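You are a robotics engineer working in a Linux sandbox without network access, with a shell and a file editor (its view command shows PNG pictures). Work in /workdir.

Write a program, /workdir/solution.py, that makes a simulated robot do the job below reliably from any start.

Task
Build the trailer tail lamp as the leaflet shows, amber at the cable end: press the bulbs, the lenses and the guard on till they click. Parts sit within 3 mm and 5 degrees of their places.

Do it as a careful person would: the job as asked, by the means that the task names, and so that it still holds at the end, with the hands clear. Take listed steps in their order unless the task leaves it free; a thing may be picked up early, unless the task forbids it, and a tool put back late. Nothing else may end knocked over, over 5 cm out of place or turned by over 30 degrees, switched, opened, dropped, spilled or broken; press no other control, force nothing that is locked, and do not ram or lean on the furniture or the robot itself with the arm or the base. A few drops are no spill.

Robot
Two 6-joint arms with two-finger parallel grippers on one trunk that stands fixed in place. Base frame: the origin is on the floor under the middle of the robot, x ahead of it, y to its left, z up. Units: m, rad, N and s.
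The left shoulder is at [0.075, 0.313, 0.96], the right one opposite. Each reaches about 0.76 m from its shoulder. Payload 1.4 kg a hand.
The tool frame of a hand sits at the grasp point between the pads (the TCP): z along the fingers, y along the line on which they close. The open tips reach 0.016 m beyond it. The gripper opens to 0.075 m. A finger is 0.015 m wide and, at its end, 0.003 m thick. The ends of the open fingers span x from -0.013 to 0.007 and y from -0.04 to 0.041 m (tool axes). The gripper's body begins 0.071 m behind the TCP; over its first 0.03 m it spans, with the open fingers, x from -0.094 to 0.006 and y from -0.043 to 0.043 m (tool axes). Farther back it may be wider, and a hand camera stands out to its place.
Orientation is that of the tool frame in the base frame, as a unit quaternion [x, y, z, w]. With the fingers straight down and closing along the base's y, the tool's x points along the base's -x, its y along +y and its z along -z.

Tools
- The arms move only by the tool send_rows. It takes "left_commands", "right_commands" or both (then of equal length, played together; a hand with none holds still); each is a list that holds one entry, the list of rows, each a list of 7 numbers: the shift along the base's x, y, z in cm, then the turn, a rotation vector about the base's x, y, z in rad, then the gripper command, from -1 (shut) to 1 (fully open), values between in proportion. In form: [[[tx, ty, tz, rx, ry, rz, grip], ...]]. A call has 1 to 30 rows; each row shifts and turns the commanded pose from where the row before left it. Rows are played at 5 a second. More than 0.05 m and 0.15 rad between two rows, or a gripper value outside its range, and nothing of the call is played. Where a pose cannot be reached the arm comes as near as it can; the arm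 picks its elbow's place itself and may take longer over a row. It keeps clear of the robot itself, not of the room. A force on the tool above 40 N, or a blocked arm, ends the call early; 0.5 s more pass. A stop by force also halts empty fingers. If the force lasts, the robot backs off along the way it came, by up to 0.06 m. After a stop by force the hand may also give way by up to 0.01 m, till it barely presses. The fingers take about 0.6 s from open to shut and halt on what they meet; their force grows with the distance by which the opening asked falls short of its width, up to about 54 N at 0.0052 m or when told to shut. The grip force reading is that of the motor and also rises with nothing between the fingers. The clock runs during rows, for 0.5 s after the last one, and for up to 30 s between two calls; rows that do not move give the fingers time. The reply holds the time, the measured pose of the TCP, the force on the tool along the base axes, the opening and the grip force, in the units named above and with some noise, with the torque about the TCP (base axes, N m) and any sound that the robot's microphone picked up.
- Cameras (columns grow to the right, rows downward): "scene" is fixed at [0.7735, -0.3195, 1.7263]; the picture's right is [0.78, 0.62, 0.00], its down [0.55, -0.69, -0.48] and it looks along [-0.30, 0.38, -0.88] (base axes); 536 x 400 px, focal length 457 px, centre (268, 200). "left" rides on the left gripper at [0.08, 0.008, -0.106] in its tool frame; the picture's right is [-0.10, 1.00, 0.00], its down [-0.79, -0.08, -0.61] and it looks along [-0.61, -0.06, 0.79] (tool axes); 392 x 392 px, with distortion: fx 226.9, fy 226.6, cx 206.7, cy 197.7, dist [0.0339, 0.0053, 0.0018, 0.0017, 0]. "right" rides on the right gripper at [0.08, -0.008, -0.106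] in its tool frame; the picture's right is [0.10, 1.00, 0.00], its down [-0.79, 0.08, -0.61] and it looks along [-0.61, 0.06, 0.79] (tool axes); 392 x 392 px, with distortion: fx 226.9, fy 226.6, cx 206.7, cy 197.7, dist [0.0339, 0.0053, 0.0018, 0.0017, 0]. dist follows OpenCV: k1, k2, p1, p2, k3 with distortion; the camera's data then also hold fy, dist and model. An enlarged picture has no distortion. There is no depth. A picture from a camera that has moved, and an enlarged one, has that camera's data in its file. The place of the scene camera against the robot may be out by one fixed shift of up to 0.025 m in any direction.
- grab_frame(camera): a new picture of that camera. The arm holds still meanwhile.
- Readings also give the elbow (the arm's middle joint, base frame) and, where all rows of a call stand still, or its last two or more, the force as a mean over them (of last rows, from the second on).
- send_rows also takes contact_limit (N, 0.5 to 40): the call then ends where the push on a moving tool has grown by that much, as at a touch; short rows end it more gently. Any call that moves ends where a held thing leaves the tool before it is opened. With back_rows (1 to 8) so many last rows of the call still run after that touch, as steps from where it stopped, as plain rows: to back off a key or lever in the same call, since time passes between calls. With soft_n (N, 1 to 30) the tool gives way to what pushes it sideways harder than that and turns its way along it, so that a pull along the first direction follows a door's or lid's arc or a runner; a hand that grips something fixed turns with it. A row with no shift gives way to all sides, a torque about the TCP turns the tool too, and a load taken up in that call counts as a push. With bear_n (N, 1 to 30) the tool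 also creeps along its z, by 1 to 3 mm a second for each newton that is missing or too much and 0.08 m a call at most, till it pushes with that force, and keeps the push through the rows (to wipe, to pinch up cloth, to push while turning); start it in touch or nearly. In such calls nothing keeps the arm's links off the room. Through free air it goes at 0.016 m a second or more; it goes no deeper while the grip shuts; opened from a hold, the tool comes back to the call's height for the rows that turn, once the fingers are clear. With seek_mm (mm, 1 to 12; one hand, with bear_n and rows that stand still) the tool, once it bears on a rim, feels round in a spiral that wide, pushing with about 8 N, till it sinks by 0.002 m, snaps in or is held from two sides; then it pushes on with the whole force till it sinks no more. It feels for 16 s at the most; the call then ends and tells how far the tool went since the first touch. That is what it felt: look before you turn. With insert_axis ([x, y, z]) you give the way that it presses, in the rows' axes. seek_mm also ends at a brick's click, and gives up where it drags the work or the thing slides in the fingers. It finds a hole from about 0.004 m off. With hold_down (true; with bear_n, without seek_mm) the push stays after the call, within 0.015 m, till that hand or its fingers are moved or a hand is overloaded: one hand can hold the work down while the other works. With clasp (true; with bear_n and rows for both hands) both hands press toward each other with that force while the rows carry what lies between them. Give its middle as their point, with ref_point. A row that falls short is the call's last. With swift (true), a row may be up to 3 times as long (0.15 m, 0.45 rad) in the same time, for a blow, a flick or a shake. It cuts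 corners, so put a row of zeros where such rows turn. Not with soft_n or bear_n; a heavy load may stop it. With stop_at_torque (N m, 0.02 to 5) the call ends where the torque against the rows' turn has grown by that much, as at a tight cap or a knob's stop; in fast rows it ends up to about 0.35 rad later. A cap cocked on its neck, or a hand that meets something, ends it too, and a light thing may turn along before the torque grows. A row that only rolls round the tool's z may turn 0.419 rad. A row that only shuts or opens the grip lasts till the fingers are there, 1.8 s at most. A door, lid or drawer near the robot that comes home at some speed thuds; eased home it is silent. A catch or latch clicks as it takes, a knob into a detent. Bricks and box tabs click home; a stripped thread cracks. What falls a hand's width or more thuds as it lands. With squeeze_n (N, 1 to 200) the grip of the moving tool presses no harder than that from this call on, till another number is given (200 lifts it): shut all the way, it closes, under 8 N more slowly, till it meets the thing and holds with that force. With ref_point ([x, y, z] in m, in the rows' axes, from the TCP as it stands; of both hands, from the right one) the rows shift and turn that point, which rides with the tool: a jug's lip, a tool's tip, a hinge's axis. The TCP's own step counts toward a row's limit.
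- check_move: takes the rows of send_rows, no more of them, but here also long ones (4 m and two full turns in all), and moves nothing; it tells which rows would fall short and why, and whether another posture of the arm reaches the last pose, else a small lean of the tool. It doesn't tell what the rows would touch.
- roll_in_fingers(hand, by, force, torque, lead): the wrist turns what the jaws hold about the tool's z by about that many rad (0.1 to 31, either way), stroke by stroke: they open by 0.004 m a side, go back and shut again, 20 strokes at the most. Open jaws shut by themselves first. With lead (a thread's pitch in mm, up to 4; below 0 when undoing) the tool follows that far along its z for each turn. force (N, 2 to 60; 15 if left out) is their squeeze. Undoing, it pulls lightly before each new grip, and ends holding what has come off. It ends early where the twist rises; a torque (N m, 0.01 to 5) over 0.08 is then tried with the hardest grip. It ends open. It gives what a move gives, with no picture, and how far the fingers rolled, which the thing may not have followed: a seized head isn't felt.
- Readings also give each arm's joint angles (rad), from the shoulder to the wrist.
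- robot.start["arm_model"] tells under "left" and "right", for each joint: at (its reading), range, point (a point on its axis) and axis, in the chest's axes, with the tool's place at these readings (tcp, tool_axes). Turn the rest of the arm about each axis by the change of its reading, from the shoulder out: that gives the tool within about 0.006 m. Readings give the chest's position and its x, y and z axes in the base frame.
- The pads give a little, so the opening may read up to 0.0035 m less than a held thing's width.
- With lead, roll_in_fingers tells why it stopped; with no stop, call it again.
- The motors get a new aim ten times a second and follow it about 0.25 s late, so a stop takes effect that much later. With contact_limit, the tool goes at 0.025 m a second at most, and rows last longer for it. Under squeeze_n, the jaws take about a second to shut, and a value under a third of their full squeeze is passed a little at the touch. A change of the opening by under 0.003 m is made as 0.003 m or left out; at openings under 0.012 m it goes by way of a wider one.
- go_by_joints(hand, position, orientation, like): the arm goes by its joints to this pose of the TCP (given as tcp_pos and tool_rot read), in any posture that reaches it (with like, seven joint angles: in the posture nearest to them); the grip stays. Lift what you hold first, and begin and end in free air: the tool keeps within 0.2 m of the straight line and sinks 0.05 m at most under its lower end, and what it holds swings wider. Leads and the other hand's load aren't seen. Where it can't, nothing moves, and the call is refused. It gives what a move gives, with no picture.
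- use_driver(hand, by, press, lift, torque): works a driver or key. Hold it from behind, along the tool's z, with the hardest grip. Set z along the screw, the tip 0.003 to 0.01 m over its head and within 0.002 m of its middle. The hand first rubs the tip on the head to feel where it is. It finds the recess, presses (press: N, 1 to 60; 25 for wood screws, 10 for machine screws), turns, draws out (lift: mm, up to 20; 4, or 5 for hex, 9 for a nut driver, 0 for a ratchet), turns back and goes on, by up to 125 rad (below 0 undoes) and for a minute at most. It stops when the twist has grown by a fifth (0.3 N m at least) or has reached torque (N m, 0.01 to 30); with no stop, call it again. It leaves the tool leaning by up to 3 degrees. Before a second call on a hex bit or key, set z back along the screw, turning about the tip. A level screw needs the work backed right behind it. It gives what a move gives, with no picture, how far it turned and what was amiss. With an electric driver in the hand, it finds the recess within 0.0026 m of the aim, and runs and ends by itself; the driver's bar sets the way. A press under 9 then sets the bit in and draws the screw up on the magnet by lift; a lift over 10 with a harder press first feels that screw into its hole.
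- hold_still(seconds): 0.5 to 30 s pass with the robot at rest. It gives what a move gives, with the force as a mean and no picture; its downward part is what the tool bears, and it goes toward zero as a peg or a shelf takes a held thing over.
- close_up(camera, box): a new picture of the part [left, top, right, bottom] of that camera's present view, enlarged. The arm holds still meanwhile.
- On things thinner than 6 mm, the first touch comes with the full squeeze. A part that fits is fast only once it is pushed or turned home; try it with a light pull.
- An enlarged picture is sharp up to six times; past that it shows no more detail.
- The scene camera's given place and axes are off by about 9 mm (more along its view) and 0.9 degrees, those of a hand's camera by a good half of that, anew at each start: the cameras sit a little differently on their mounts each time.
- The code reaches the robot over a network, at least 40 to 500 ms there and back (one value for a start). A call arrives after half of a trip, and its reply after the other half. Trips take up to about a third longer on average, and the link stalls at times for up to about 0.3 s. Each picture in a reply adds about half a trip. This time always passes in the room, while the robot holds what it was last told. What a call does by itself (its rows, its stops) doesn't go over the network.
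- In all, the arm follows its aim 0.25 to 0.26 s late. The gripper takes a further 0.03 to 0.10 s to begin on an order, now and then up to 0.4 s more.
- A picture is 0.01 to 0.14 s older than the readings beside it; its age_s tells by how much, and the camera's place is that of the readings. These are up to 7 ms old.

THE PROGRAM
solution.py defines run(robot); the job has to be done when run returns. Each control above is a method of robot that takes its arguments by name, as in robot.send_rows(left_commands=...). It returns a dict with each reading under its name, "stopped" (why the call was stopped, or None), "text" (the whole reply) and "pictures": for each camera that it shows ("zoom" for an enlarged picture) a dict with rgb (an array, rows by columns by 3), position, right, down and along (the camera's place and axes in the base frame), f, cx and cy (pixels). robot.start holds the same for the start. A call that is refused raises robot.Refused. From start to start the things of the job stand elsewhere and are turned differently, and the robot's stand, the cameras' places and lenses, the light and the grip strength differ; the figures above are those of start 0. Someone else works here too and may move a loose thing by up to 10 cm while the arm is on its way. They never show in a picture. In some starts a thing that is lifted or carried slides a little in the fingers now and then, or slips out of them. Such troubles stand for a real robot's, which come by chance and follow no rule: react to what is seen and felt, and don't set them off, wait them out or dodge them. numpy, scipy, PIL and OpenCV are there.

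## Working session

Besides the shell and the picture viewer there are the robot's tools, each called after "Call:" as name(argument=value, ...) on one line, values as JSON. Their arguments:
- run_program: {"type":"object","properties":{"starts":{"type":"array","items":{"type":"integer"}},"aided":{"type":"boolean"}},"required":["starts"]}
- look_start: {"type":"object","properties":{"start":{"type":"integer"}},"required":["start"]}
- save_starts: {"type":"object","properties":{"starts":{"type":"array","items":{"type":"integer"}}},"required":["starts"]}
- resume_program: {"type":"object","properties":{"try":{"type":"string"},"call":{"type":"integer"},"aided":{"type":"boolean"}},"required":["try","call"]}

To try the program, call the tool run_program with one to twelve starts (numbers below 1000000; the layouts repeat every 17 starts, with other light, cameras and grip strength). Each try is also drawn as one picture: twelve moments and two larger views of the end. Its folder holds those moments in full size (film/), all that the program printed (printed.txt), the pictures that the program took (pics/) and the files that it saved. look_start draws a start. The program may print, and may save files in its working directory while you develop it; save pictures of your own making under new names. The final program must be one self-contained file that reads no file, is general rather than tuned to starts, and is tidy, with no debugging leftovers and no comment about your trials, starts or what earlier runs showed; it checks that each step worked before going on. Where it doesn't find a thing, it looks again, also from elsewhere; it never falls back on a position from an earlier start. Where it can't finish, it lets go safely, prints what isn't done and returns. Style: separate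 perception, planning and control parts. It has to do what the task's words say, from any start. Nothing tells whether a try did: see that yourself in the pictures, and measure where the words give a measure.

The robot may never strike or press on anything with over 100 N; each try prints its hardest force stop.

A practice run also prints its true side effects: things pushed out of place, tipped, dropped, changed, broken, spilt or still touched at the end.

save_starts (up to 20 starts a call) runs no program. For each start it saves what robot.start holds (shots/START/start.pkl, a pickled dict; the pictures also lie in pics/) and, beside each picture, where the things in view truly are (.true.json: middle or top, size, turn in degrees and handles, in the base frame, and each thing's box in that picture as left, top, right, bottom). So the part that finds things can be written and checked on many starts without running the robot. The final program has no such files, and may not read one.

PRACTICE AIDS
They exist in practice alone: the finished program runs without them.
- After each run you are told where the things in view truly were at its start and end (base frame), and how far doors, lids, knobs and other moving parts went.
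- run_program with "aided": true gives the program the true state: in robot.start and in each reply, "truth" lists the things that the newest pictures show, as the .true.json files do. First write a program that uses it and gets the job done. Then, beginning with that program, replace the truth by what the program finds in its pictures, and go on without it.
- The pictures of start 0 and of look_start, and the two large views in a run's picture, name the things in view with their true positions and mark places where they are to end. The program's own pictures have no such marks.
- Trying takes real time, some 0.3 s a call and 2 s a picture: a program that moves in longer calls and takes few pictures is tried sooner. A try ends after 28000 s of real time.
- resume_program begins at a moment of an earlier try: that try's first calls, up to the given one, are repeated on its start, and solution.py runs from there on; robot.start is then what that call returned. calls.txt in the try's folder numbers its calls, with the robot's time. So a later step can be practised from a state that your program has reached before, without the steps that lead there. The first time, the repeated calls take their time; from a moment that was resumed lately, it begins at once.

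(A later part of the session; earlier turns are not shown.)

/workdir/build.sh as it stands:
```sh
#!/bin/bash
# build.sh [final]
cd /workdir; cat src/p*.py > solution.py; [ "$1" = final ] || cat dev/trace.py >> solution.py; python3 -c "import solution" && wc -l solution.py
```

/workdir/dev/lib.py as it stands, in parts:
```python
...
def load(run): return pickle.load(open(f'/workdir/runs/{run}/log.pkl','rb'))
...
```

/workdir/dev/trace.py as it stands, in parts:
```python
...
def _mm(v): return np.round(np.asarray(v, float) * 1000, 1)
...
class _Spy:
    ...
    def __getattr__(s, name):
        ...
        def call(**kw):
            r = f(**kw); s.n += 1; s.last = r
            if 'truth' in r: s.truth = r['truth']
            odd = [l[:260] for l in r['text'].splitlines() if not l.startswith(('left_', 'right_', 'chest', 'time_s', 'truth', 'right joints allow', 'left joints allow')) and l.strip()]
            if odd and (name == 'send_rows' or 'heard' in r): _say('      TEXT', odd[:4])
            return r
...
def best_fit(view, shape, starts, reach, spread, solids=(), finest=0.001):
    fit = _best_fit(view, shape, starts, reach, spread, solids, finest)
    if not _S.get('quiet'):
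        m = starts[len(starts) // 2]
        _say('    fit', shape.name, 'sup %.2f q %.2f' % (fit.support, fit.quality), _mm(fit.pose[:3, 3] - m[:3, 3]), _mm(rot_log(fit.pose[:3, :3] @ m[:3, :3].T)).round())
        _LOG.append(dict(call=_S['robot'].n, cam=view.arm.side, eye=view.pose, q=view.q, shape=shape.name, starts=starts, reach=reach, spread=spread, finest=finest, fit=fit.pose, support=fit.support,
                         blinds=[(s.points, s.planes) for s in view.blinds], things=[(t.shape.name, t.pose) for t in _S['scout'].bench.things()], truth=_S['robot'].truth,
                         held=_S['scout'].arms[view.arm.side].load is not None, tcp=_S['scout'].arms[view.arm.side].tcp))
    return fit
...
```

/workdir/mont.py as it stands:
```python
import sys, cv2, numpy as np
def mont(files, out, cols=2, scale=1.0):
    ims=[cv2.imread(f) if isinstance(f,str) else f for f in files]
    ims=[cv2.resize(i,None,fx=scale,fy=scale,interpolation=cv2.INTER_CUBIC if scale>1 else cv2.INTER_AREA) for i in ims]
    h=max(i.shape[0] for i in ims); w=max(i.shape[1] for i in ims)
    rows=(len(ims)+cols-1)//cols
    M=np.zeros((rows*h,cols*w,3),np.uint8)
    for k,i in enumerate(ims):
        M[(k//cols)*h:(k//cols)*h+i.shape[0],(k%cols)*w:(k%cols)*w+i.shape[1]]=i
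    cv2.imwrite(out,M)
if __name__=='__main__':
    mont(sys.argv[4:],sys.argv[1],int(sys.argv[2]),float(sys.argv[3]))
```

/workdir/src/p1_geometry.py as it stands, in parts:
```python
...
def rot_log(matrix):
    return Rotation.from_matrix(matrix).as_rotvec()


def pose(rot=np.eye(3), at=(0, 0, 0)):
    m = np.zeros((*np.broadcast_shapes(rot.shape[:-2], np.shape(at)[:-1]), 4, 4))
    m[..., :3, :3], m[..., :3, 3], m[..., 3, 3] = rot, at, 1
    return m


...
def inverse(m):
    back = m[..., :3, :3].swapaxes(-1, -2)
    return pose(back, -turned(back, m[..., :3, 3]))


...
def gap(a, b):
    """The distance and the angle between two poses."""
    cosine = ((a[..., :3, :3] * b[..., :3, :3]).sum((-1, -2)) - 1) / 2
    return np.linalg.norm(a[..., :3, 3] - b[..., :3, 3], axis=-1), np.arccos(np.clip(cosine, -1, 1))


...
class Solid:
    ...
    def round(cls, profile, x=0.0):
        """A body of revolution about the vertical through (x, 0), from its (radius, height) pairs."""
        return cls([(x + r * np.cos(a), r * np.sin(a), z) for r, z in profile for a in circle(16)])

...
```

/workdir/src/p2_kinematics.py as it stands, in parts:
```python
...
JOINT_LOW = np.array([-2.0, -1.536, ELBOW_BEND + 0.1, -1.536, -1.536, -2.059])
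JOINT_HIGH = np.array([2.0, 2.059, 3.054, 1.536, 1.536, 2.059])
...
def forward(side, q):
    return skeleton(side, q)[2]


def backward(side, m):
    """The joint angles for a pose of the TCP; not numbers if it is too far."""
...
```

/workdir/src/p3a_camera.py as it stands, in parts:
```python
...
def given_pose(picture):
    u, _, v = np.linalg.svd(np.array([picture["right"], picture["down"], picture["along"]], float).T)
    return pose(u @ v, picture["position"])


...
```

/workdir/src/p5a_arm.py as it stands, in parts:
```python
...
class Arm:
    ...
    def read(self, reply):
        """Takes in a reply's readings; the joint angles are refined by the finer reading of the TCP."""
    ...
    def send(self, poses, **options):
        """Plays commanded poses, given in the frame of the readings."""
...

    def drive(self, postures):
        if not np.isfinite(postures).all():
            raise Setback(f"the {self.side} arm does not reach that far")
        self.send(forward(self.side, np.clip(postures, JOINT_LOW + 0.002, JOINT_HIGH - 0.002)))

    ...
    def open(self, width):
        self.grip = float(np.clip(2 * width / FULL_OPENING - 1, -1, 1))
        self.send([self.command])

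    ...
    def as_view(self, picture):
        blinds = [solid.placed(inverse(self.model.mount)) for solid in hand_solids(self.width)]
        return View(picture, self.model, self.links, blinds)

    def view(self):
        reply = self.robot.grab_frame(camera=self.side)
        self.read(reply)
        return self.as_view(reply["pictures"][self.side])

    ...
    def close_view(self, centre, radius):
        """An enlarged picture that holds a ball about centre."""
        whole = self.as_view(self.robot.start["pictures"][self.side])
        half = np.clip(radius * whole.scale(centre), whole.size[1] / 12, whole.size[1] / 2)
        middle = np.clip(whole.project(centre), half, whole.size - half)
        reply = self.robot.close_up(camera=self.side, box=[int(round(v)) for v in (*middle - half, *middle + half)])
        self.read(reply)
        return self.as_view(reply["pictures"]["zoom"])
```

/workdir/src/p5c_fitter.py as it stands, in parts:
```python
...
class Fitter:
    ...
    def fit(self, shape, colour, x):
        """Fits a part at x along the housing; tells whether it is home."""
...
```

Call:
run_program(starts=[26,25,17,20], aided=true)

```text
start 26: the program crashed; ended at 39 s after 21 calls; force stops 0; side effects: none; picture: runs/017_start26/film.png
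truly, at the start (base frame, m): tail lamp housing middle [0.446, 0.087, 0.757], turned -94.0 degrees; reflector middle [0.32, 0.251, 0.751], turned -35.0 degrees; reflector middle [0.602, 0.324, 0.751], turned -48.0 degrees; reflector middle [0.461, 0.396, 0.751], turned -17.0 degrees; reflector middle [0.525, 0.321, 0.751], turned -82.0 degrees; amber bulb middle [0.262, 0.012, 0.75], turned -110.0 degrees; amber lens middle [0.428, -0.269, 0.763], turned 174.0 degrees; clear bulb middle [0.246, 0.159, 0.75], turned -169.0 degrees; red lens middle [0.574, -0.367, 0.763], turned -102.0 degrees; clear bulb middle [0.33, -0.13, 0.75], turned -126.0 degrees; red lens middle [0.454, -0.182, 0.763], turned -7.0 degrees; clear bulb middle [0.257, -0.046, 0.75], turned -132.0 degrees; white lens middle [0.608, -0.118, 0.763], turned -36.0 degrees; stone guard middle [0.567, 0.097, 0.771], turned -82.0 degrees
truly, at the end (base frame, m): tail lamp housing middle [0.446, 0.087, 0.757], turned -94.0 degrees; reflector middle [0.32, 0.251, 0.751], turned -35.0 degrees; reflector middle [0.602, 0.324, 0.751], turned -48.0 degrees; reflector middle [0.461, 0.396, 0.751], turned -17.0 degrees; reflector middle [0.525, 0.321, 0.751], turned -82.0 degrees; amber bulb middle [0.262, 0.012, 0.75], turned -110.0 degrees; amber lens middle [0.428, -0.269, 0.763], turned 174.0 degrees; clear bulb middle [0.246, 0.159, 0.75], turned -169.0 degrees; red lens middle [0.574, -0.367, 0.763], turned -102.0 degrees; clear bulb middle [0.33, -0.13, 0.75], turned -126.0 degrees; red lens middle [0.454, -0.182, 0.763], turned -7.0 degrees; clear bulb middle [0.257, -0.046, 0.75], turned -132.0 degrees; white lens middle [0.608, -0.118, 0.763], turned -36.0 degrees; stone guard middle [0.567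, 0.097, 0.771], turned -82.0 degrees
Traceback (most recent call last):
  File "solution.py", line 1991, in run
    try: _run(_S['robot'])
         ~~~~^^^^^^^^^^^^^
  File "solution.py", line 1904, in run
    persist(lambda: scout.hunt([shape for shape, _ in STOCK]))
    ~~~~~~~^^^^^^^^^^^^^^^^^^^^^^^^^^^^^^^^^^^^^^^^^^^^^^^^^^^
  File "solution.py", line 1892, in persist
    step()
    ~~~~^^
  File "solution.py", line 1904, in <lambda>
    persist(lambda: scout.hunt([shape for shape, _ in STOCK]))
                    ~~~~~~~~~~^^^^^^^^^^^^^^^^^^^^^^^^^^^^^^^
  File "solution.py", line 1610, in hunt
    self.calibrate(arm)
    ~~~~~~~~~~~~~~^^^^^
  File "solution.py", line 1936, in g
    r = f(*a, **k)
  File "solution.py", line 1586, in calibrate
    view = arm.view()
  File "solution.py", line 1485, in view
    self.read(reply)
    ~~~~~~~~~^^^^^^^
  File "solution.py", line 1380, in read
    azimuth, shoulder, _, elbow, pitch, yaw, roll = reply[self.side + "_joint angles"]
                                                    ~~~~~^^^^^^^^^^^^^^^^^^^^^^^^^^^^^
KeyError: 'right_joint angles'

During handling of the above exception, another exception occurred:

Traceback (most recent call last):
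  File "solution.py", line 1993, in run
    _say('END t=%d cpu=%d' % (_S['robot'].last['time_s'], _time.process_time())); _pickle.dump(_LOG, open('log.pkl', 'wb'))
                              ~~~~~~~~~~~~~~~~^^^^^^^^^^
KeyError: 'time_s'

start 25: the program crashed; ended at 37 s after 19 calls; force stops 0; side effects: none; picture: runs/017_start25/film.png
truly, at the start (base frame, m): tail lamp housing middle [0.38, 0.24, 0.757], turned -90.0 degrees; reflector middle [0.19, 0.29, 0.751], turned -20.0 degrees; reflector middle [0.459, 0.507, 0.751], turned -19.0 degrees; reflector middle [0.572, 0.392, 0.751], turned 17.0 degrees; reflector middle [0.445, 0.596, 0.751], turned 39.0 degrees; amber bulb middle [0.265, 0.192, 0.765], turned -90.0 degrees; amber lens middle [0.437, -0.142, 0.763], turned -120.0 degrees; clear bulb middle [0.303, 0.311, 0.75], turned -66.0 degrees; red lens middle [0.634, -0.183, 0.763], turned -4.0 degrees; clear bulb middle [0.314, 0.115, 0.75], turned -8.0 degrees; red lens middle [0.483, 0.054, 0.763], turned -71.0 degrees; clear bulb middle [0.265, 0.248, 0.765], turned -90.0 degrees; white lens middle [0.602, -0.088, 0.763], turned -26.0 degrees; stone guard middle [0.493, 0.269, 0.771], turned 90.0 degrees
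truly, at the end (base frame, m): tail lamp housing middle [0.38, 0.24, 0.757], turned -90.0 degrees; reflector middle [0.19, 0.29, 0.751], turned -20.0 degrees; reflector middle [0.459, 0.507, 0.751], turned -19.0 degrees; reflector middle [0.572, 0.392, 0.751], turned 17.0 degrees; reflector middle [0.445, 0.596, 0.751], turned 39.0 degrees; amber bulb middle [0.265, 0.192, 0.765], turned -90.0 degrees; amber lens middle [0.437, -0.142, 0.763], turned -120.0 degrees; clear bulb middle [0.303, 0.311, 0.75], turned -66.0 degrees; red lens middle [0.634, -0.183, 0.763], turned -4.0 degrees; clear bulb middle [0.314, 0.115, 0.75], turned -8.0 degrees; red lens middle [0.483, 0.054, 0.763], turned -71.0 degrees; clear bulb middle [0.265, 0.248, 0.765], turned -90.0 degrees; white lens middle [0.602, -0.088, 0.763], turned -26.0 degrees; stone guard middle [0.493, 0.269, 0.771], turned 90.0 degrees; leaflet middle [0.757, 0.301, 0.873], turned -89.0 degrees
Traceback (most recent call last):
  File "solution.py", line 1991, in run
    try: _run(_S['robot'])
         ~~~~^^^^^^^^^^^^^
  File "solution.py", line 1904, in run
    persist(lambda: scout.hunt([shape for shape, _ in STOCK]))
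    ~~~~~~~^^^^^^^^^^^^^^^^^^^^^^^^^^^^^^^^^^^^^^^^^^^^^^^^^^^
  File "solution.py", line 1892, in persist
    step()
    ~~~~^^
  File "solution.py", line 1904, in <lambda>
    persist(lambda: scout.hunt([shape for shape, _ in STOCK]))
                    ~~~~~~~~~~^^^^^^^^^^^^^^^^^^^^^^^^^^^^^^^
  File "solution.py", line 1610, in hunt
    self.calibrate(arm)
    ~~~~~~~~~~~~~~^^^^^
  File "solution.py", line 1936, in g
    r = f(*a, **k)
  File "solution.py", line 1586, in calibrate
    view = arm.view()
  File "solution.py", line 1485, in view
    self.read(reply)
    ~~~~~~~~~^^^^^^^
  File "solution.py", line 1380, in read
    azimuth, shoulder, _, elbow, pitch, yaw, roll = reply[self.side + "_joint angles"]
                                                    ~~~~~^^^^^^^^^^^^^^^^^^^^^^^^^^^^^
KeyError: 'left_joint angles'

During handling of the above exception, another exception occurred:

Traceback (most recent call last):
  File "solution.py", line 1993, in run
    _say('END t=%d cpu=%d' % (_S['robot'].last['time_s'], _time.process_time())); _pickle.dump(_LOG, open('log.pkl', 'wb'))
                              ~~~~~~~~~~~~~~~~^^^^^^^^^^
KeyError: 'time_s'

start 17: the program crashed; ended at 18 s after 12 calls; force stops 0; side effects: none; picture: runs/017_start17/film.png
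truly, at the start (base frame, m): tail lamp housing middle [0.447, 0.146, 0.757], turned -47.0 degrees; reflector middle [0.525, 0.489, 0.751], turned -58.0 degrees; reflector middle [0.284, 0.591, 0.751], turned 8.0 degrees; reflector middle [0.408, 0.361, 0.751], turned 56.0 degrees; reflector middle [0.35, 0.416, 0.751], turned 67.0 degrees; amber bulb middle [0.365, 0.027, 0.75], turned 163.0 degrees; amber lens middle [0.645, -0.171, 0.763], turned -83.0 degrees; clear bulb middle [0.271, 0.19, 0.75], turned -65.0 degrees; red lens middle [0.739, -0.074, 0.763], turned 46.0 degrees; clear bulb middle [0.389, -0.02, 0.75], turned -113.0 degrees; red lens middle [0.65, -0.053, 0.763], turned -137.0 degrees; clear bulb middle [0.303, 0.08, 0.75], turned 131.0 degrees; white lens middle [0.682, 0.058, 0.763], turned -64.0 degrees; stone guard middle [0.542, 0.213, 0.771], turned 143.0 degrees
truly, at the end (base frame, m): tail lamp housing middle [0.447, 0.146, 0.757], turned -47.0 degrees; reflector middle [0.525, 0.489, 0.751], turned -58.0 degrees; reflector middle [0.284, 0.591, 0.751], turned 8.0 degrees; reflector middle [0.408, 0.361, 0.751], turned 56.0 degrees; reflector middle [0.35, 0.416, 0.751], turned 67.0 degrees; amber bulb middle [0.365, 0.027, 0.75], turned 163.0 degrees; amber lens middle [0.645, -0.171, 0.763], turned -83.0 degrees; clear bulb middle [0.271, 0.19, 0.75], turned -65.0 degrees; red lens middle [0.739, -0.074, 0.763], turned 46.0 degrees; clear bulb middle [0.389, -0.02, 0.75], turned -113.0 degrees; red lens middle [0.65, -0.053, 0.763], turned -137.0 degrees; clear bulb middle [0.303, 0.08, 0.75], turned 131.0 degrees; white lens middle [0.682, 0.058, 0.763], turned -64.0 degrees; stone guard middle [0.542, 0.213, 0.771], turned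 143.0 degrees
Traceback (most recent call last):
  File "solution.py", line 1991, in run
    try: _run(_S['robot'])
         ~~~~^^^^^^^^^^^^^
  File "solution.py", line 1905, in run
    while to_do and fitter.fit(*to_do[0]):
                    ~~~~~~~~~~^^^^^^^^^^^
  File "solution.py", line 1935, in g
    if before: before(*a, **k)
               ~~~~~~^^^^^^^^^
  File "solution.py", line 1970, in <lambda>
    _wrap(Fitter, 'fit', lambda s, shape, c, x: _say('=== FIT', shape.name, c, x, 't=%d' % _S['robot'].last['time_s']))
                                                                                           ~~~~~~~~~~~~~~~~^^^^^^^^^^
KeyError: 'time_s'

During handling of the above exception, another exception occurred:

Traceback (most recent call last):
  File "solution.py", line 1993, in run
    _say('END t=%d cpu=%d' % (_S['robot'].last['time_s'], _time.process_time())); _pickle.dump(_LOG, open('log.pkl', 'wb'))
                              ~~~~~~~~~~~~~~~~^^^^^^^^^^
KeyError: 'time_s'

start 20: the program crashed; ended at 36 s after 20 calls; force stops 0; side effects: none; picture: runs/017_start20/film.png
truly, at the start (base frame, m): tail lamp housing middle [0.437, -0.334, 0.757], turned -89.0 degrees; reflector middle [0.422, -0.063, 0.751], turned 160.0 degrees; reflector middle [0.636, -0.255, 0.751], turned 92.0 degrees; reflector middle [0.638, -0.048, 0.751], turned -80.0 degrees; reflector middle [0.59, -0.138, 0.751], turned 6.0 degrees; amber bulb middle [0.275, -0.327, 0.75], turned -18.0 degrees; amber lens middle [0.306, -0.578, 0.763], turned -20.0 degrees; clear bulb middle [0.3, -0.134, 0.75], turned 143.0 degrees; red lens middle [0.619, -0.704, 0.763], turned 175.0 degrees; clear bulb middle [0.345, -0.517, 0.75], turned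 -44.0 degrees; red lens middle [0.466, -0.602, 0.763], turned -74.0 degrees; clear bulb middle [0.261, -0.264, 0.75], turned 89.0 degrees; white lens middle [0.606, -0.597, 0.763], turned 7.0 degrees; stone guard middle [0.54, -0.386, 0.771], turned -88.0 degrees
truly, at the end (base frame, m): tail lamp housing middle [0.437, -0.334, 0.757], turned -89.0 degrees; reflector middle [0.422, -0.063, 0.751], turned 160.0 degrees; reflector middle [0.636, -0.255, 0.751], turned 92.0 degrees; reflector middle [0.638, -0.048, 0.751], turned -80.0 degrees; reflector middle [0.59, -0.138, 0.751], turned 6.0 degrees; amber bulb middle [0.275, -0.327, 0.75], turned -18.0 degrees; amber lens middle [0.306, -0.578, 0.763], turned -20.0 degrees; clear bulb middle [0.3, -0.134, 0.75], turned 143.0 degrees; red lens middle [0.619, -0.704, 0.763], turned 175.0 degrees; clear bulb middle [0.345, -0.517, 0.75], turned -44.0 degrees; red lens middle [0.466, -0.602, 0.763], turned -74.0 degrees; clear bulb middle [0.261, -0.264, 0.75], turned 89.0 degrees; white lens middle [0.606, -0.597, 0.763], turned 7.0 degrees; stone guard middle [0.54, -0.386, 0.771], turned -88.0 degrees; leaflet middle [0.789, -0.423, 0.873], turned -86.0 degrees; end cover middle [0.435, 0.555, 0.755], turned -90.0 degrees
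Traceback (most recent call last):
  File "solution.py", line 1991, in run
    try: _run(_S['robot'])
         ~~~~^^^^^^^^^^^^^
  File "solution.py", line 1904, in run
    persist(lambda: scout.hunt([shape for shape, _ in STOCK]))
    ~~~~~~~^^^^^^^^^^^^^^^^^^^^^^^^^^^^^^^^^^^^^^^^^^^^^^^^^^^
  File "solution.py", line 1892, in persist
    step()
    ~~~~^^
  File "solution.py", line 1904, in <lambda>
    persist(lambda: scout.hunt([shape for shape, _ in STOCK]))
                    ~~~~~~~~~~^^^^^^^^^^^^^^^^^^^^^^^^^^^^^^^
  File "solution.py", line 1610, in hunt
    self.calibrate(arm)
    ~~~~~~~~~~~~~~^^^^^
  File "solution.py", line 1936, in g
    r = f(*a, **k)
  File "solution.py", line 1586, in calibrate
    view = arm.view()
  File "solution.py", line 1485, in view
    self.read(reply)
    ~~~~~~~~~^^^^^^^
  File "solution.py", line 1380, in read
    azimuth, shoulder, _, elbow, pitch, yaw, roll = reply[self.side + "_joint angles"]
                                                    ~~~~~^^^^^^^^^^^^^^^^^^^^^^^^^^^^^
KeyError: 'right_joint angles'

During handling of the above exception, another exception occurred:

Traceback (most recent call last):
  File "solution.py", line 1993, in run
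    _say('END t=%d cpu=%d' % (_S['robot'].last['time_s'], _time.process_time())); _pickle.dump(_LOG, open('log.pkl', 'wb'))
                              ~~~~~~~~~~~~~~~~^^^^^^^^^^
KeyError: 'time_s'
```

```bash
cd /workdir/dev; export OMP_NUM_THREADS=1; python3 - <<'E'
from lib import *
for r in('012_start8','014_start8'):
  for e in load(r):
    if e['cam']=='scene': continue
    q=backward(e['cam'],given_pose(e['pic'])@inverse(e['mount']))
    print(e['tag'],np.round((e['q']-q)*1000,1),end=' ; ')
  print()
E
cat ../runs/017_start*/trace.txt | cut -c1-400
```

```text
cal [ 3.4 -0.8 -2.8  6.3  2.8 -0.8] ; cal [-3.4 -1.8 -0.2  0.4 -1.5 -1.4] ; cal [-3.  -1.6  0.2  0.7 -0.4 -2.5] ; cal [ 2.1  0.5 -1.4  2.4  0.3 -1.4] ; cal [-3.1 -0.8 -1.1  1.8 -1.   0.6] ; cal [ 2.4 -0.8 -0.5  2.1 -1.7 -1.6] ; cal [-3.2 -0.2 -1.9 -0.   1.3 -0.2] ; cal [ 2.2 -2.4 -0.3  1.   1.4 -0.6] ; cal [-3.8 -1.7 -1.7  0.9  2.4 -0.2] ; cal [-3.4  1.8 -3.5  3.4 -1.5  0.6] ; r_pre [-2.5  1.4 -4.5  4.2  1.7 -0.5] ; r_at [-4.   0.4 -3.1  1.8  0.4 -1.5] ; r_held [-2.9  1.  -2.2  2.1  0.4 -0.3] ; r_hover [ 1.7 -1.9 -0.4  0.9  1.  -1.6] ; rh_held [ 1.7 -1.9 -0.4  0.9  1.  -1.6] ; r_hoverz [ 2.  -1.4 -1.3  0.5  0.1  0.3] ; r_down [ 1.7 -2.1 -1.6  2.1  0.1  0.2] ; r_afterz [ 1.7  0.4 -1.1  1.6  0.2  0. ] ; b_pre [ 1.1 -1.8 -0.5  1.6  0.3 -2.1] ; b_at [ 2.9 -0.4  0.3  0.   1.5  0. ] ; b_held [-2.4 -1.1  0.1  0.9  0.5 -0.9] ; b_hover [-2.3 -1.9  0.2 -0.1  1.6  0.6] ; bh_held [-2.3 -1.9  0.2 -0.1  1.6  0.6] ; b_hoverz [-4.1  0.3 -1.9  0.3 -0.9 -2.1] ; b_down [-2.6 -1.9 -0.9  1.3 -0.9 -1.1] ; b_afterz [-3.1  1.1 -2.   1.4 -1.  -1.8] ; b_poke [ 1.8 -1.4 -1.4  1.7  1.3 -0.7] ; b_afterz [ 3.   0.1 -0.7  1.   1.5  0.8] ; b_pre [ 1.4 -0.5 -0.7  0.9 -0.4 -1.5] ; b_at [ 1.7 -3.8  0.7  0.5 -0.2 -0.6] ; b_held [-2.3 -0.6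  0.   0.3  0.3 -2.6] ; b_hover [ 0.6 -0.1 -2.9  2.6  1.2 -0.5] ; bh_held [ 0.6 -0.1 -2.9  2.6  1.2 -0.5] ; b_hoverz [ 1.5  0.4 -2.5  1.5 -0.1 -1. ] ; b_down [ 2.4 -1.6 -0.8  2.7 -0.7 -0.4] ; b_afterz [ 1.7  0.4 -1.3  1.2 -0.4 -1.6] ; b_poke [ 1.9 -1.2 -1.7  1.7  0.8  0.3] ; b_afterz [ 1.5  0.8 -1.5  1.5  0.8 -0. ] ; 
cal [ 3.4 -0.8 -2.8  6.3  2.8 -0.8] ; cal [-3.5 -2.7 -0.2  0.1 -1.6 -1.9] ; cal [-3.2 -1.9  0.1  0.9 -0.4 -0.6] ; cal [ 4.4  0.7 -3.5  3.4  0.8  3.2] ; cal [-4.8 -1.  -1.1  1.3 -2.2 -0.1] ; cal [ 2.5 -0.5 -0.4  2.1 -1.3 -0.7] ; cal [-2.6 -0.1 -2.5  3.1  2.   0. ] ; cal [ 2.3 -1.9 -1.4  1.1  1.8 -1.3] ; cal [-4.3 -0.7 -1.9  1.2  1.4 -0.3] ; cal [-5.4  1.  -2.9  2.9 -0.6  0.2] ; l_pre [ 2.4 -2.2  0.5  0.4 -0.3 -1.9] ; l_at [ 2.4 -1.   0.  -0.   0.7 -0.5] ; l_held [ 1.5  0.4  1.7 -1.5  0.6 -1.2] ; l_hover [-0.1 -2.6 -1.4  2.1  1.2 -0.5] ; lh_held [-0.1 -2.7 -1.3  2.   1.2 -0.5] ; l_hoverz [-3.6 -1.1 -0.8  0.5 -0.1 -0.3] ; l_down [-4.2 -1.  -1.6  1.9 -0.5 -1. ] ; l_afterz [-4.   0.6 -1.5  0.9 -0.1 -0.5] ; l_poke [-3.5 -2.7 -0.7  2.2 -1.2 -1.4] ; l_afterz [-3.3 -0.4 -1.   1.1 -0.9 -0.7] ; g_pre [-3.1  0.8 -4.8  2.7 -1.4 -0.4] ; g_at [-3.3  0.3 -2.   1.5 -0.5 -1.3] ; g_held [-3.7 -0.5 -2.9  1.5  0.4  0.7] ; g_hover [ 2.6 -0.9 -1.5  1.9 -0.4  0.2] ; gh_held [ 2.6 -0.9 -1.5  1.9 -0.4  0.2] ; g_hoverz [ 2.5 -0.  -1.9  1.4  1.4 -0.9] ; g_down [ 3.2 -1.1 -1.4  1.5  0.4  0.1] ; g_afterz [ 2.4  1.7 -1.5  1.   0.3 -1. ] ; g_poke [ 2.7 -2.6  0.3  0.5  3.  -0.4] ; g_afterz [-0.3  0.3 -1.   1.  -0.8 -1.1] ; 
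  12   find_housing ('0.84', array([488. , 110.8, 712.8]), np.float64(-48.0)) cpu 2
  12   search [488. 111. 760.] lea0.88(727,221) gua0.90(570,192) lenr0.83(673,-73) lena0.91(665,-193) lenr0.88(762,-98) lenc0.76(707,35) ref0.72(321,577) ref0.73(383,401) ref0.68(440,344) ref0.66(560,471) blo0.79(411,41) bula0.80(391,3) bulc0.75(419,-36) bulc0.85(292,176) bulc0.84(326,57) | miss [] cpu 11
  12   find_housing ('0.76', array([ 442.2, -377. ,  748.9]), np.float64(-89.8)) cpu 2
  12   search [ 442. -377.  760.] lea0.87(705,-445) gua0.81(545,-409) lena0.87(309,-597) lenr0.82(470,-623) lenr0.84(623,-727) lenc0.82(610,-620) ref0.73(650,-70) ref0.71(600,-160) ref0.74(645,-278) | miss ['reflector', 'block', 'bulbamber', 'bulbclear'] cpu 6
  12 CALIBRATE right
  18   find_housing ('0.92', array([ 439.6, -369.4,  745.1]), np.float64(-91.9)) cpu 1
  12   find_housing ('0.91', array([372.9, 205.2, 731.4]), np.float64(-90.0)) cpu 2
  12   search [373. 205. 760.] lea0.82(658,272) gua0.89(487,251) lenr0.85(478,31) lena0.91(432,-165) lenr0.72(629,-203) lenc0.80(597,-108) ref0.78(567,374) ref0.77(453,489) ref0.79(439,579) | miss ['reflector', 'block', 'bulbamber', 'bulbclear'] cpu 6
  12 CALIBRATE left
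  17   find_housing ('0.90', array([362.3, 209. , 739.5]), np.float64(-88.7)) cpu 1
  13   find_housing ('0.80', array([463.7,  84.3, 742. ]), np.float64(-93.1)) cpu 2
  13   search [464.  84. 760.] lea0.83(477,689) gua0.91(585,114) lenr0.92(602,-350) lenc0.73(633,-103) ref0.75(619,340) ref0.74(541,337) ref0.70(475,410) | miss ['lensamber', 'lensred', 'reflector', 'block', 'bulbamber', 'bulbclear'] cpu 6
  13 CALIBRATE right
  19   find_housing ('0.86', array([441.8,  74.3, 740. ]), np.float64(-93.9)) cpu 1
```

```bash
cd /workdir; python3 - <<'E'
def sub(f,a,b):
    s=open(f).read(); assert s.count(a)==1,(f,a,s.count(a)); open(f,'w').write(s.replace(a,b))
f='src/p5a_arm.py'
sub(f,'''        reply = self.robot.grab_frame(camera=self.side)
        self.read(reply)
        return self.as_view(reply["pictures"][self.side])''','''        return self.as_view(self.robot.grab_frame(camera=self.side)["pictures"][self.side])''')
sub(f,'''        reply = self.robot.close_up(camera=self.side, box=[int(round(v)) for v in (*middle - half, *middle + half)])
        self.read(reply)
        return self.as_view(reply["pictures"]["zoom"])''','''        box = [int(round(v)) for v in (*middle - half, *middle + half)]
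        return self.as_view(self.robot.close_up(camera=self.side, box=box)["pictures"]["zoom"])''')
sub(f,'''    def drive(self, postures):
''','''    def drive(self, postures):
        """Goes through postures, a row for each, and gives the arm time to come to rest."""
''')
sub(f,'''        self.send(forward(self.side, np.clip(postures, JOINT_LOW + 0.002, JOINT_HIGH - 0.002)))''',
'''        poses = forward(self.side, np.clip(postures, JOINT_LOW + 0.002, JOINT_HIGH - 0.002))
        self.send([*poses, *[poses[-1]] * 3])''')
f='dev/trace.py'
sub(f,"s.n += 1; s.last = r","s.n += 1; s.last = r if 'time_s' in r else s.last")
sub(f,"_mm(rot_log(fit.pose[:3, :3] @ m[:3, :3].T)).round())","_mm(rot_log(fit.pose[:3, :3] @ m[:3, :3].T)).round(), 'creep %.1f' % (1000 * gap(view.given, forward(view.arm.side, _S['scout'].arms[view.arm.side].q) @ view.arm.given_mount)[0]))")
E
./build.sh
```

```text
1992 solution.py
```

Call:
run_program(starts=[26,25,17,20], aided=true)

```text
start 26: the program ran to its end; ended at 646 s after 311 calls; force stops 0; side effects: none; picture: runs/018_start26/film.png
truly, at the start (base frame, m): tail lamp housing middle [0.446, 0.087, 0.757], turned -94.0 degrees; reflector middle [0.32, 0.251, 0.751], turned -35.0 degrees; reflector middle [0.602, 0.324, 0.751], turned -48.0 degrees; reflector middle [0.461, 0.396, 0.751], turned -17.0 degrees; reflector middle [0.525, 0.321, 0.751], turned -82.0 degrees; amber bulb middle [0.262, 0.012, 0.75], turned -110.0 degrees; amber lens middle [0.428, -0.269, 0.763], turned 174.0 degrees; clear bulb middle [0.246, 0.159, 0.75], turned -169.0 degrees; red lens middle [0.574, -0.367, 0.763], turned -102.0 degrees; clear bulb middle [0.33, -0.13, 0.75], turned -126.0 degrees; red lens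 middle [0.454, -0.182, 0.763], turned -7.0 degrees; clear bulb middle [0.257, -0.046, 0.75], turned -132.0 degrees; white lens middle [0.608, -0.118, 0.763], turned -36.0 degrees; stone guard middle [0.567, 0.097, 0.771], turned -82.0 degrees
truly, at the end (base frame, m): tail lamp housing middle [0.446, 0.087, 0.757], turned -94.0 degrees; reflector middle [0.447, 0.101, 0.769], turned -162.0 degrees; reflector middle [0.443, 0.034, 0.769], turned -107.0 degrees; reflector middle [0.452, 0.17, 0.769], turned -88.0 degrees; reflector middle [0.556, 0.394, 0.751], turned -83.0 degrees; amber bulb middle [0.262, 0.012, 0.75], turned -110.0 degrees; amber lens middle [0.428, -0.269, 0.763], turned 174.0 degrees; red lens middle [0.574, -0.367, 0.763], turned -102.0 degrees; red lens middle [0.454, -0.182, 0.763], turned -7.0 degrees; clear bulb middle [0.257, -0.046, 0.75], turned -132.0 degrees; white lens middle [0.608, -0.118, 0.763], turned -36.0 degrees; stone guard middle [0.567, 0.097, 0.771], turned -82.0 degrees
Setback: the fingers missed the reflector
Setback: the fingers missed the reflector
Setback: the fingers missed the reflector
Setback: the fingers missed the reflector
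Setback: no  reflector can be taken
Setback: no  reflector can be taken
Setback: no  reflector can be taken
Setback: no  reflector can be taken
Setback: no  reflector can be taken
Setback: no  reflector can be taken
Setback: no  reflector can be taken
Setback: no  reflector can be taken
Setback: no  reflector can be taken
Setback: no  reflector can be taken
Setback: no  reflector can be taken
Setback: no  reflector can be taken
Setback: no  reflector can be taken
Setback: no  reflector can be taken
Setback: no  reflector can be taken
Setback: no  reflector can be taken
Setback: no  reflector can be taken
Setback: no  reflector can be taken
Setback: no  reflector can be taken
Setback: no  reflector can be taken
Setback: no  reflector can be taken
Setback: no  reflector can be taken
Setback: no  reflector can be taken
Not done: reflector, reflector, amber bulb, clear bulb, clear bulb, clear bulb, amber lens, red lens, red lens, clear lens, guard

start 25: the program ran to its end; ended at 8766 s after 4136 calls; force stops 0; side effects: none; picture: runs/018_start25/film.png
truly, at the start (base frame, m): tail lamp housing middle [0.38, 0.24, 0.757], turned -90.0 degrees; reflector middle [0.19, 0.29, 0.751], turned -20.0 degrees; reflector middle [0.459, 0.507, 0.751], turned -19.0 degrees; reflector middle [0.572, 0.392, 0.751], turned 17.0 degrees; reflector middle [0.445, 0.596, 0.751], turned 39.0 degrees; amber bulb middle [0.265, 0.192, 0.765], turned -90.0 degrees; amber lens middle [0.437, -0.142, 0.763], turned -120.0 degrees; clear bulb middle [0.303, 0.311, 0.75], turned -66.0 degrees; red lens middle [0.634, -0.183, 0.763], turned -4.0 degrees; clear bulb middle [0.314, 0.115, 0.75], turned -8.0 degrees; red lens middle [0.483, 0.054, 0.763],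 turned -71.0 degrees; clear bulb middle [0.265, 0.248, 0.765], turned -90.0 degrees; white lens middle [0.602, -0.088, 0.763], turned -26.0 degrees; stone guard middle [0.493, 0.269, 0.771], turned 90.0 degrees
truly, at the end (base frame, m): tail lamp housing middle [0.38, 0.24, 0.757], turned -90.0 degrees; reflector middle [0.38, 0.118, 0.769], turned -160.0 degrees; reflector middle [0.379, 0.322, 0.769], turned -127.0 degrees; reflector middle [0.38, 0.187, 0.769], turned -62.0 degrees; reflector middle [0.379, 0.254, 0.769], turned -17.0 degrees; amber bulb middle [0.265, 0.192, 0.765], turned -90.0 degrees; amber lens middle [0.437, -0.142, 0.763], turned -120.0 degrees; clear bulb middle [0.303, 0.311, 0.75], turned -66.0 degrees; red lens middle [0.634, -0.183, 0.763], turned -4.0 degrees; clear bulb middle [0.314, 0.115, 0.75], turned -8.0 degrees; red lens middle [0.483, 0.054, 0.763], turned -71.0 degrees; clear bulb middle [0.265, 0.248, 0.765], turned -90.0 degrees; white lens middle [0.602, -0.088, 0.763], turned -26.0 degrees; stone guard middle [0.493, 0.269, 0.771], turned 90.0 degrees
Setback: the fingers missed the reflector
Setback: the left hand does not come to rest where it should
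Setback: no amber bulb can be taken
Setback: no amber bulb can be taken
Setback: no amber bulb can be taken
Setback: no amber bulb can be taken
Setback: no amber bulb can be taken
Setback: no amber bulb can be taken
Setback: no amber bulb can be taken
Setback: no amber bulb can be taken
Setback: no amber bulb can be taken
Setback: no amber bulb can be taken
Setback: no amber bulb can be taken
Setback: no amber bulb can be taken
Setback: no amber bulb can be taken
Setback: no amber bulb can be taken
Setback: no amber bulb can be taken
Setback: no amber bulb can be taken
Setback: no amber bulb can be taken
Setback: no amber bulb can be taken
Setback: no amber bulb can be taken
Setback: no amber bulb can be taken
Setback: no amber bulb can be taken
Setback: no amber bulb can be taken
Setback: no amber bulb can be taken
Setback: no amber bulb can be taken
Setback: no amber bulb can be taken
Setback: no amber bulb can be taken
Setback: no amber bulb can be taken
Setback: no amber bulb can be taken
Setback: no amber bulb can be taken
Setback: no amber bulb can be taken
Not done: amber bulb, clear bulb, clear bulb, clear bulb, amber lens, red lens, red lens, clear lens, guard

start 17: the program ran to its end; ended at 751 s after 494 calls; force stops 0; side effects: none; picture: runs/018_start17/film.png
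truly, at the start (base frame, m): tail lamp housing middle [0.447, 0.146, 0.757], turned -47.0 degrees; reflector middle [0.525, 0.489, 0.751], turned -58.0 degrees; reflector middle [0.284, 0.591, 0.751], turned 8.0 degrees; reflector middle [0.408, 0.361, 0.751], turned 56.0 degrees; reflector middle [0.35, 0.416, 0.751], turned 67.0 degrees; amber bulb middle [0.365, 0.027, 0.75], turned 163.0 degrees; amber lens middle [0.645, -0.171, 0.763], turned -83.0 degrees; clear bulb middle [0.271, 0.19, 0.75], turned -65.0 degrees; red lens middle [0.739, -0.074, 0.763], turned 46.0 degrees; clear bulb middle [0.389, -0.02, 0.75], turned -113.0 degrees; red lens middle [0.65, -0.053, 0.763], turned -137.0 degrees; clear bulb middle [0.303, 0.08, 0.75], turned 131.0 degrees; white lens middle [0.682, 0.058, 0.763], turned -64.0 degrees; stone guard middle [0.542, 0.213, 0.771], turned 143.0 degrees
truly, at the end (base frame, m): tail lamp housing middle [0.447, 0.146, 0.757], turned -47.0 degrees; reflector middle [0.525, 0.489, 0.751], turned -58.0 degrees; reflector middle [0.284, 0.591, 0.751], turned 8.0 degrees; reflector middle [0.408, 0.361, 0.751], turned 56.0 degrees; reflector middle [0.35, 0.416, 0.751], turned 67.0 degrees; amber bulb middle [0.365, 0.027, 0.75], turned 163.0 degrees; amber lens middle [0.645, -0.171, 0.763], turned -83.0 degrees; clear bulb middle [0.271, 0.19, 0.75], turned -65.0 degrees; red lens middle [0.739, -0.074, 0.763], turned 46.0 degrees; clear bulb middle [0.389, -0.02, 0.75], turned -113.0 degrees; red lens middle [0.65, -0.053, 0.763], turned -137.0 degrees; clear bulb middle [0.303, 0.08, 0.75], turned 131.0 degrees; white lens middle [0.682, 0.058, 0.763], turned -64.0 degrees; stone guard middle [0.542, 0.213, 0.771], turned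 143.0 degrees
Setback: the left hand does not see the housing
Setback: the left hand does not see the housing
Setback: the left hand does not see the housing
Setback: the left hand does not see the housing
Setback: the left hand does not see the housing
Setback: the left hand does not see the housing
Setback: the left hand does not see the housing
Setback: the left hand does not see the housing
Setback: the left hand does not see the housing
Setback: the left hand does not see the housing
Setback: the left hand does not see the housing
Setback: the left hand does not see the housing
Setback: the left hand does not see the housing
Setback: the left hand does not see the housing
Setback: the left hand does not see the housing
Setback: the left hand does not see the housing
Setback: the left hand does not see the housing
Setback: the left hand does not see the housing
Setback: the left hand does not see the housing
Setback: the left hand does not see the housing
Setback: the left hand does not see the housing
Setback: the left hand does not see the housing
Setback: the left hand does not see the housing
Setback: the left hand does not see the housing
Setback: the left hand does not see the housing
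Setback: the left hand does not see the housing
Setback: the left hand does not see the housing
Setback: the left hand does not see the housing
Setback: the left hand does not see the housing
Setback: the left hand does not see the housing
Not done: reflector, reflector, reflector, reflector, amber bulb, clear bulb, clear bulb, clear bulb, amber lens, red lens, red lens, clear lens, guard

start 20: the program ran to its end; ended at 482 s after 244 calls; force stops 0; side effects: none; picture: runs/018_start20/film.png
truly, at the start (base frame, m): tail lamp housing middle [0.437, -0.334, 0.757], turned -89.0 degrees; reflector middle [0.422, -0.063, 0.751], turned 160.0 degrees; reflector middle [0.636, -0.255, 0.751], turned 92.0 degrees; reflector middle [0.638, -0.048, 0.751], turned -80.0 degrees; reflector middle [0.59, -0.138, 0.751], turned 6.0 degrees; amber bulb middle [0.275, -0.327, 0.75], turned -18.0 degrees; amber lens middle [0.306, -0.578, 0.763], turned -20.0 degrees; clear bulb middle [0.3, -0.134, 0.75], turned 143.0 degrees; red lens middle [0.619, -0.704, 0.763], turned 175.0 degrees; clear bulb middle [0.345, -0.517, 0.75], turned -44.0 degrees; red lens middle [0.466, -0.602, 0.763], turned -74.0 degrees; clear bulb middle [0.261, -0.264, 0.75], turned 89.0 degrees; white lens middle [0.606, -0.597, 0.763], turned 7.0 degrees; stone guard middle [0.54, -0.386, 0.771], turned -88.0 degrees
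truly, at the end (base frame, m): tail lamp housing middle [0.437, -0.334, 0.757], turned -89.0 degrees; reflector middle [0.435, -0.251, 0.769], turned 143.0 degrees; reflector middle [0.636, -0.255, 0.751], turned 92.0 degrees; reflector middle [0.437, -0.388, 0.769], turned 154.0 degrees; reflector middle [0.436, -0.319, 0.769], turned -98.0 degrees; amber bulb middle [0.275, -0.327, 0.75], turned -18.0 degrees; amber lens middle [0.306, -0.578, 0.763], turned -20.0 degrees; clear bulb middle [0.3, -0.134, 0.75], turned 143.0 degrees; red lens middle [0.619, -0.704, 0.763], turned 175.0 degrees; clear bulb middle [0.345, -0.517, 0.75], turned -44.0 degrees; red lens middle [0.466, -0.602, 0.763], turned -74.0 degrees; clear bulb middle [0.261, -0.264, 0.75], turned 89.0 degrees; white lens middle [0.606, -0.597, 0.763], turned 7.0 degrees; stone guard middle [0.54, -0.386, 0.771], turned -88.0 degrees
Setback: the right hand does not come to rest where it should
Setback: the fingers missed the reflector
Setback: no  reflector can be taken
Setback: no  reflector can be taken
Setback: no  reflector can be taken
Setback: no  reflector can be taken
Setback: no  reflector can be taken
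Setback: no  reflector can be taken
Setback: no  reflector can be taken
Setback: no  reflector can be taken
Setback: no  reflector can be taken
Setback: no  reflector can be taken
Setback: no  reflector can be taken
Setback: no  reflector can be taken
Setback: no  reflector can be taken
Setback: no  reflector can be taken
Setback: no  reflector can be taken
Setback: no  reflector can be taken
Setback: no  reflector can be taken
Setback: no  reflector can be taken
Setback: no  reflector can be taken
Setback: no  reflector can be taken
Setback: no  reflector can be taken
Setback: no  reflector can be taken
Setback: no  reflector can be taken
Setback: no  reflector can be taken
Setback: no  reflector can be taken
Not done: reflector, reflector, amber bulb, clear bulb, clear bulb, clear bulb, amber lens, red lens, red lens, clear lens, guard
```

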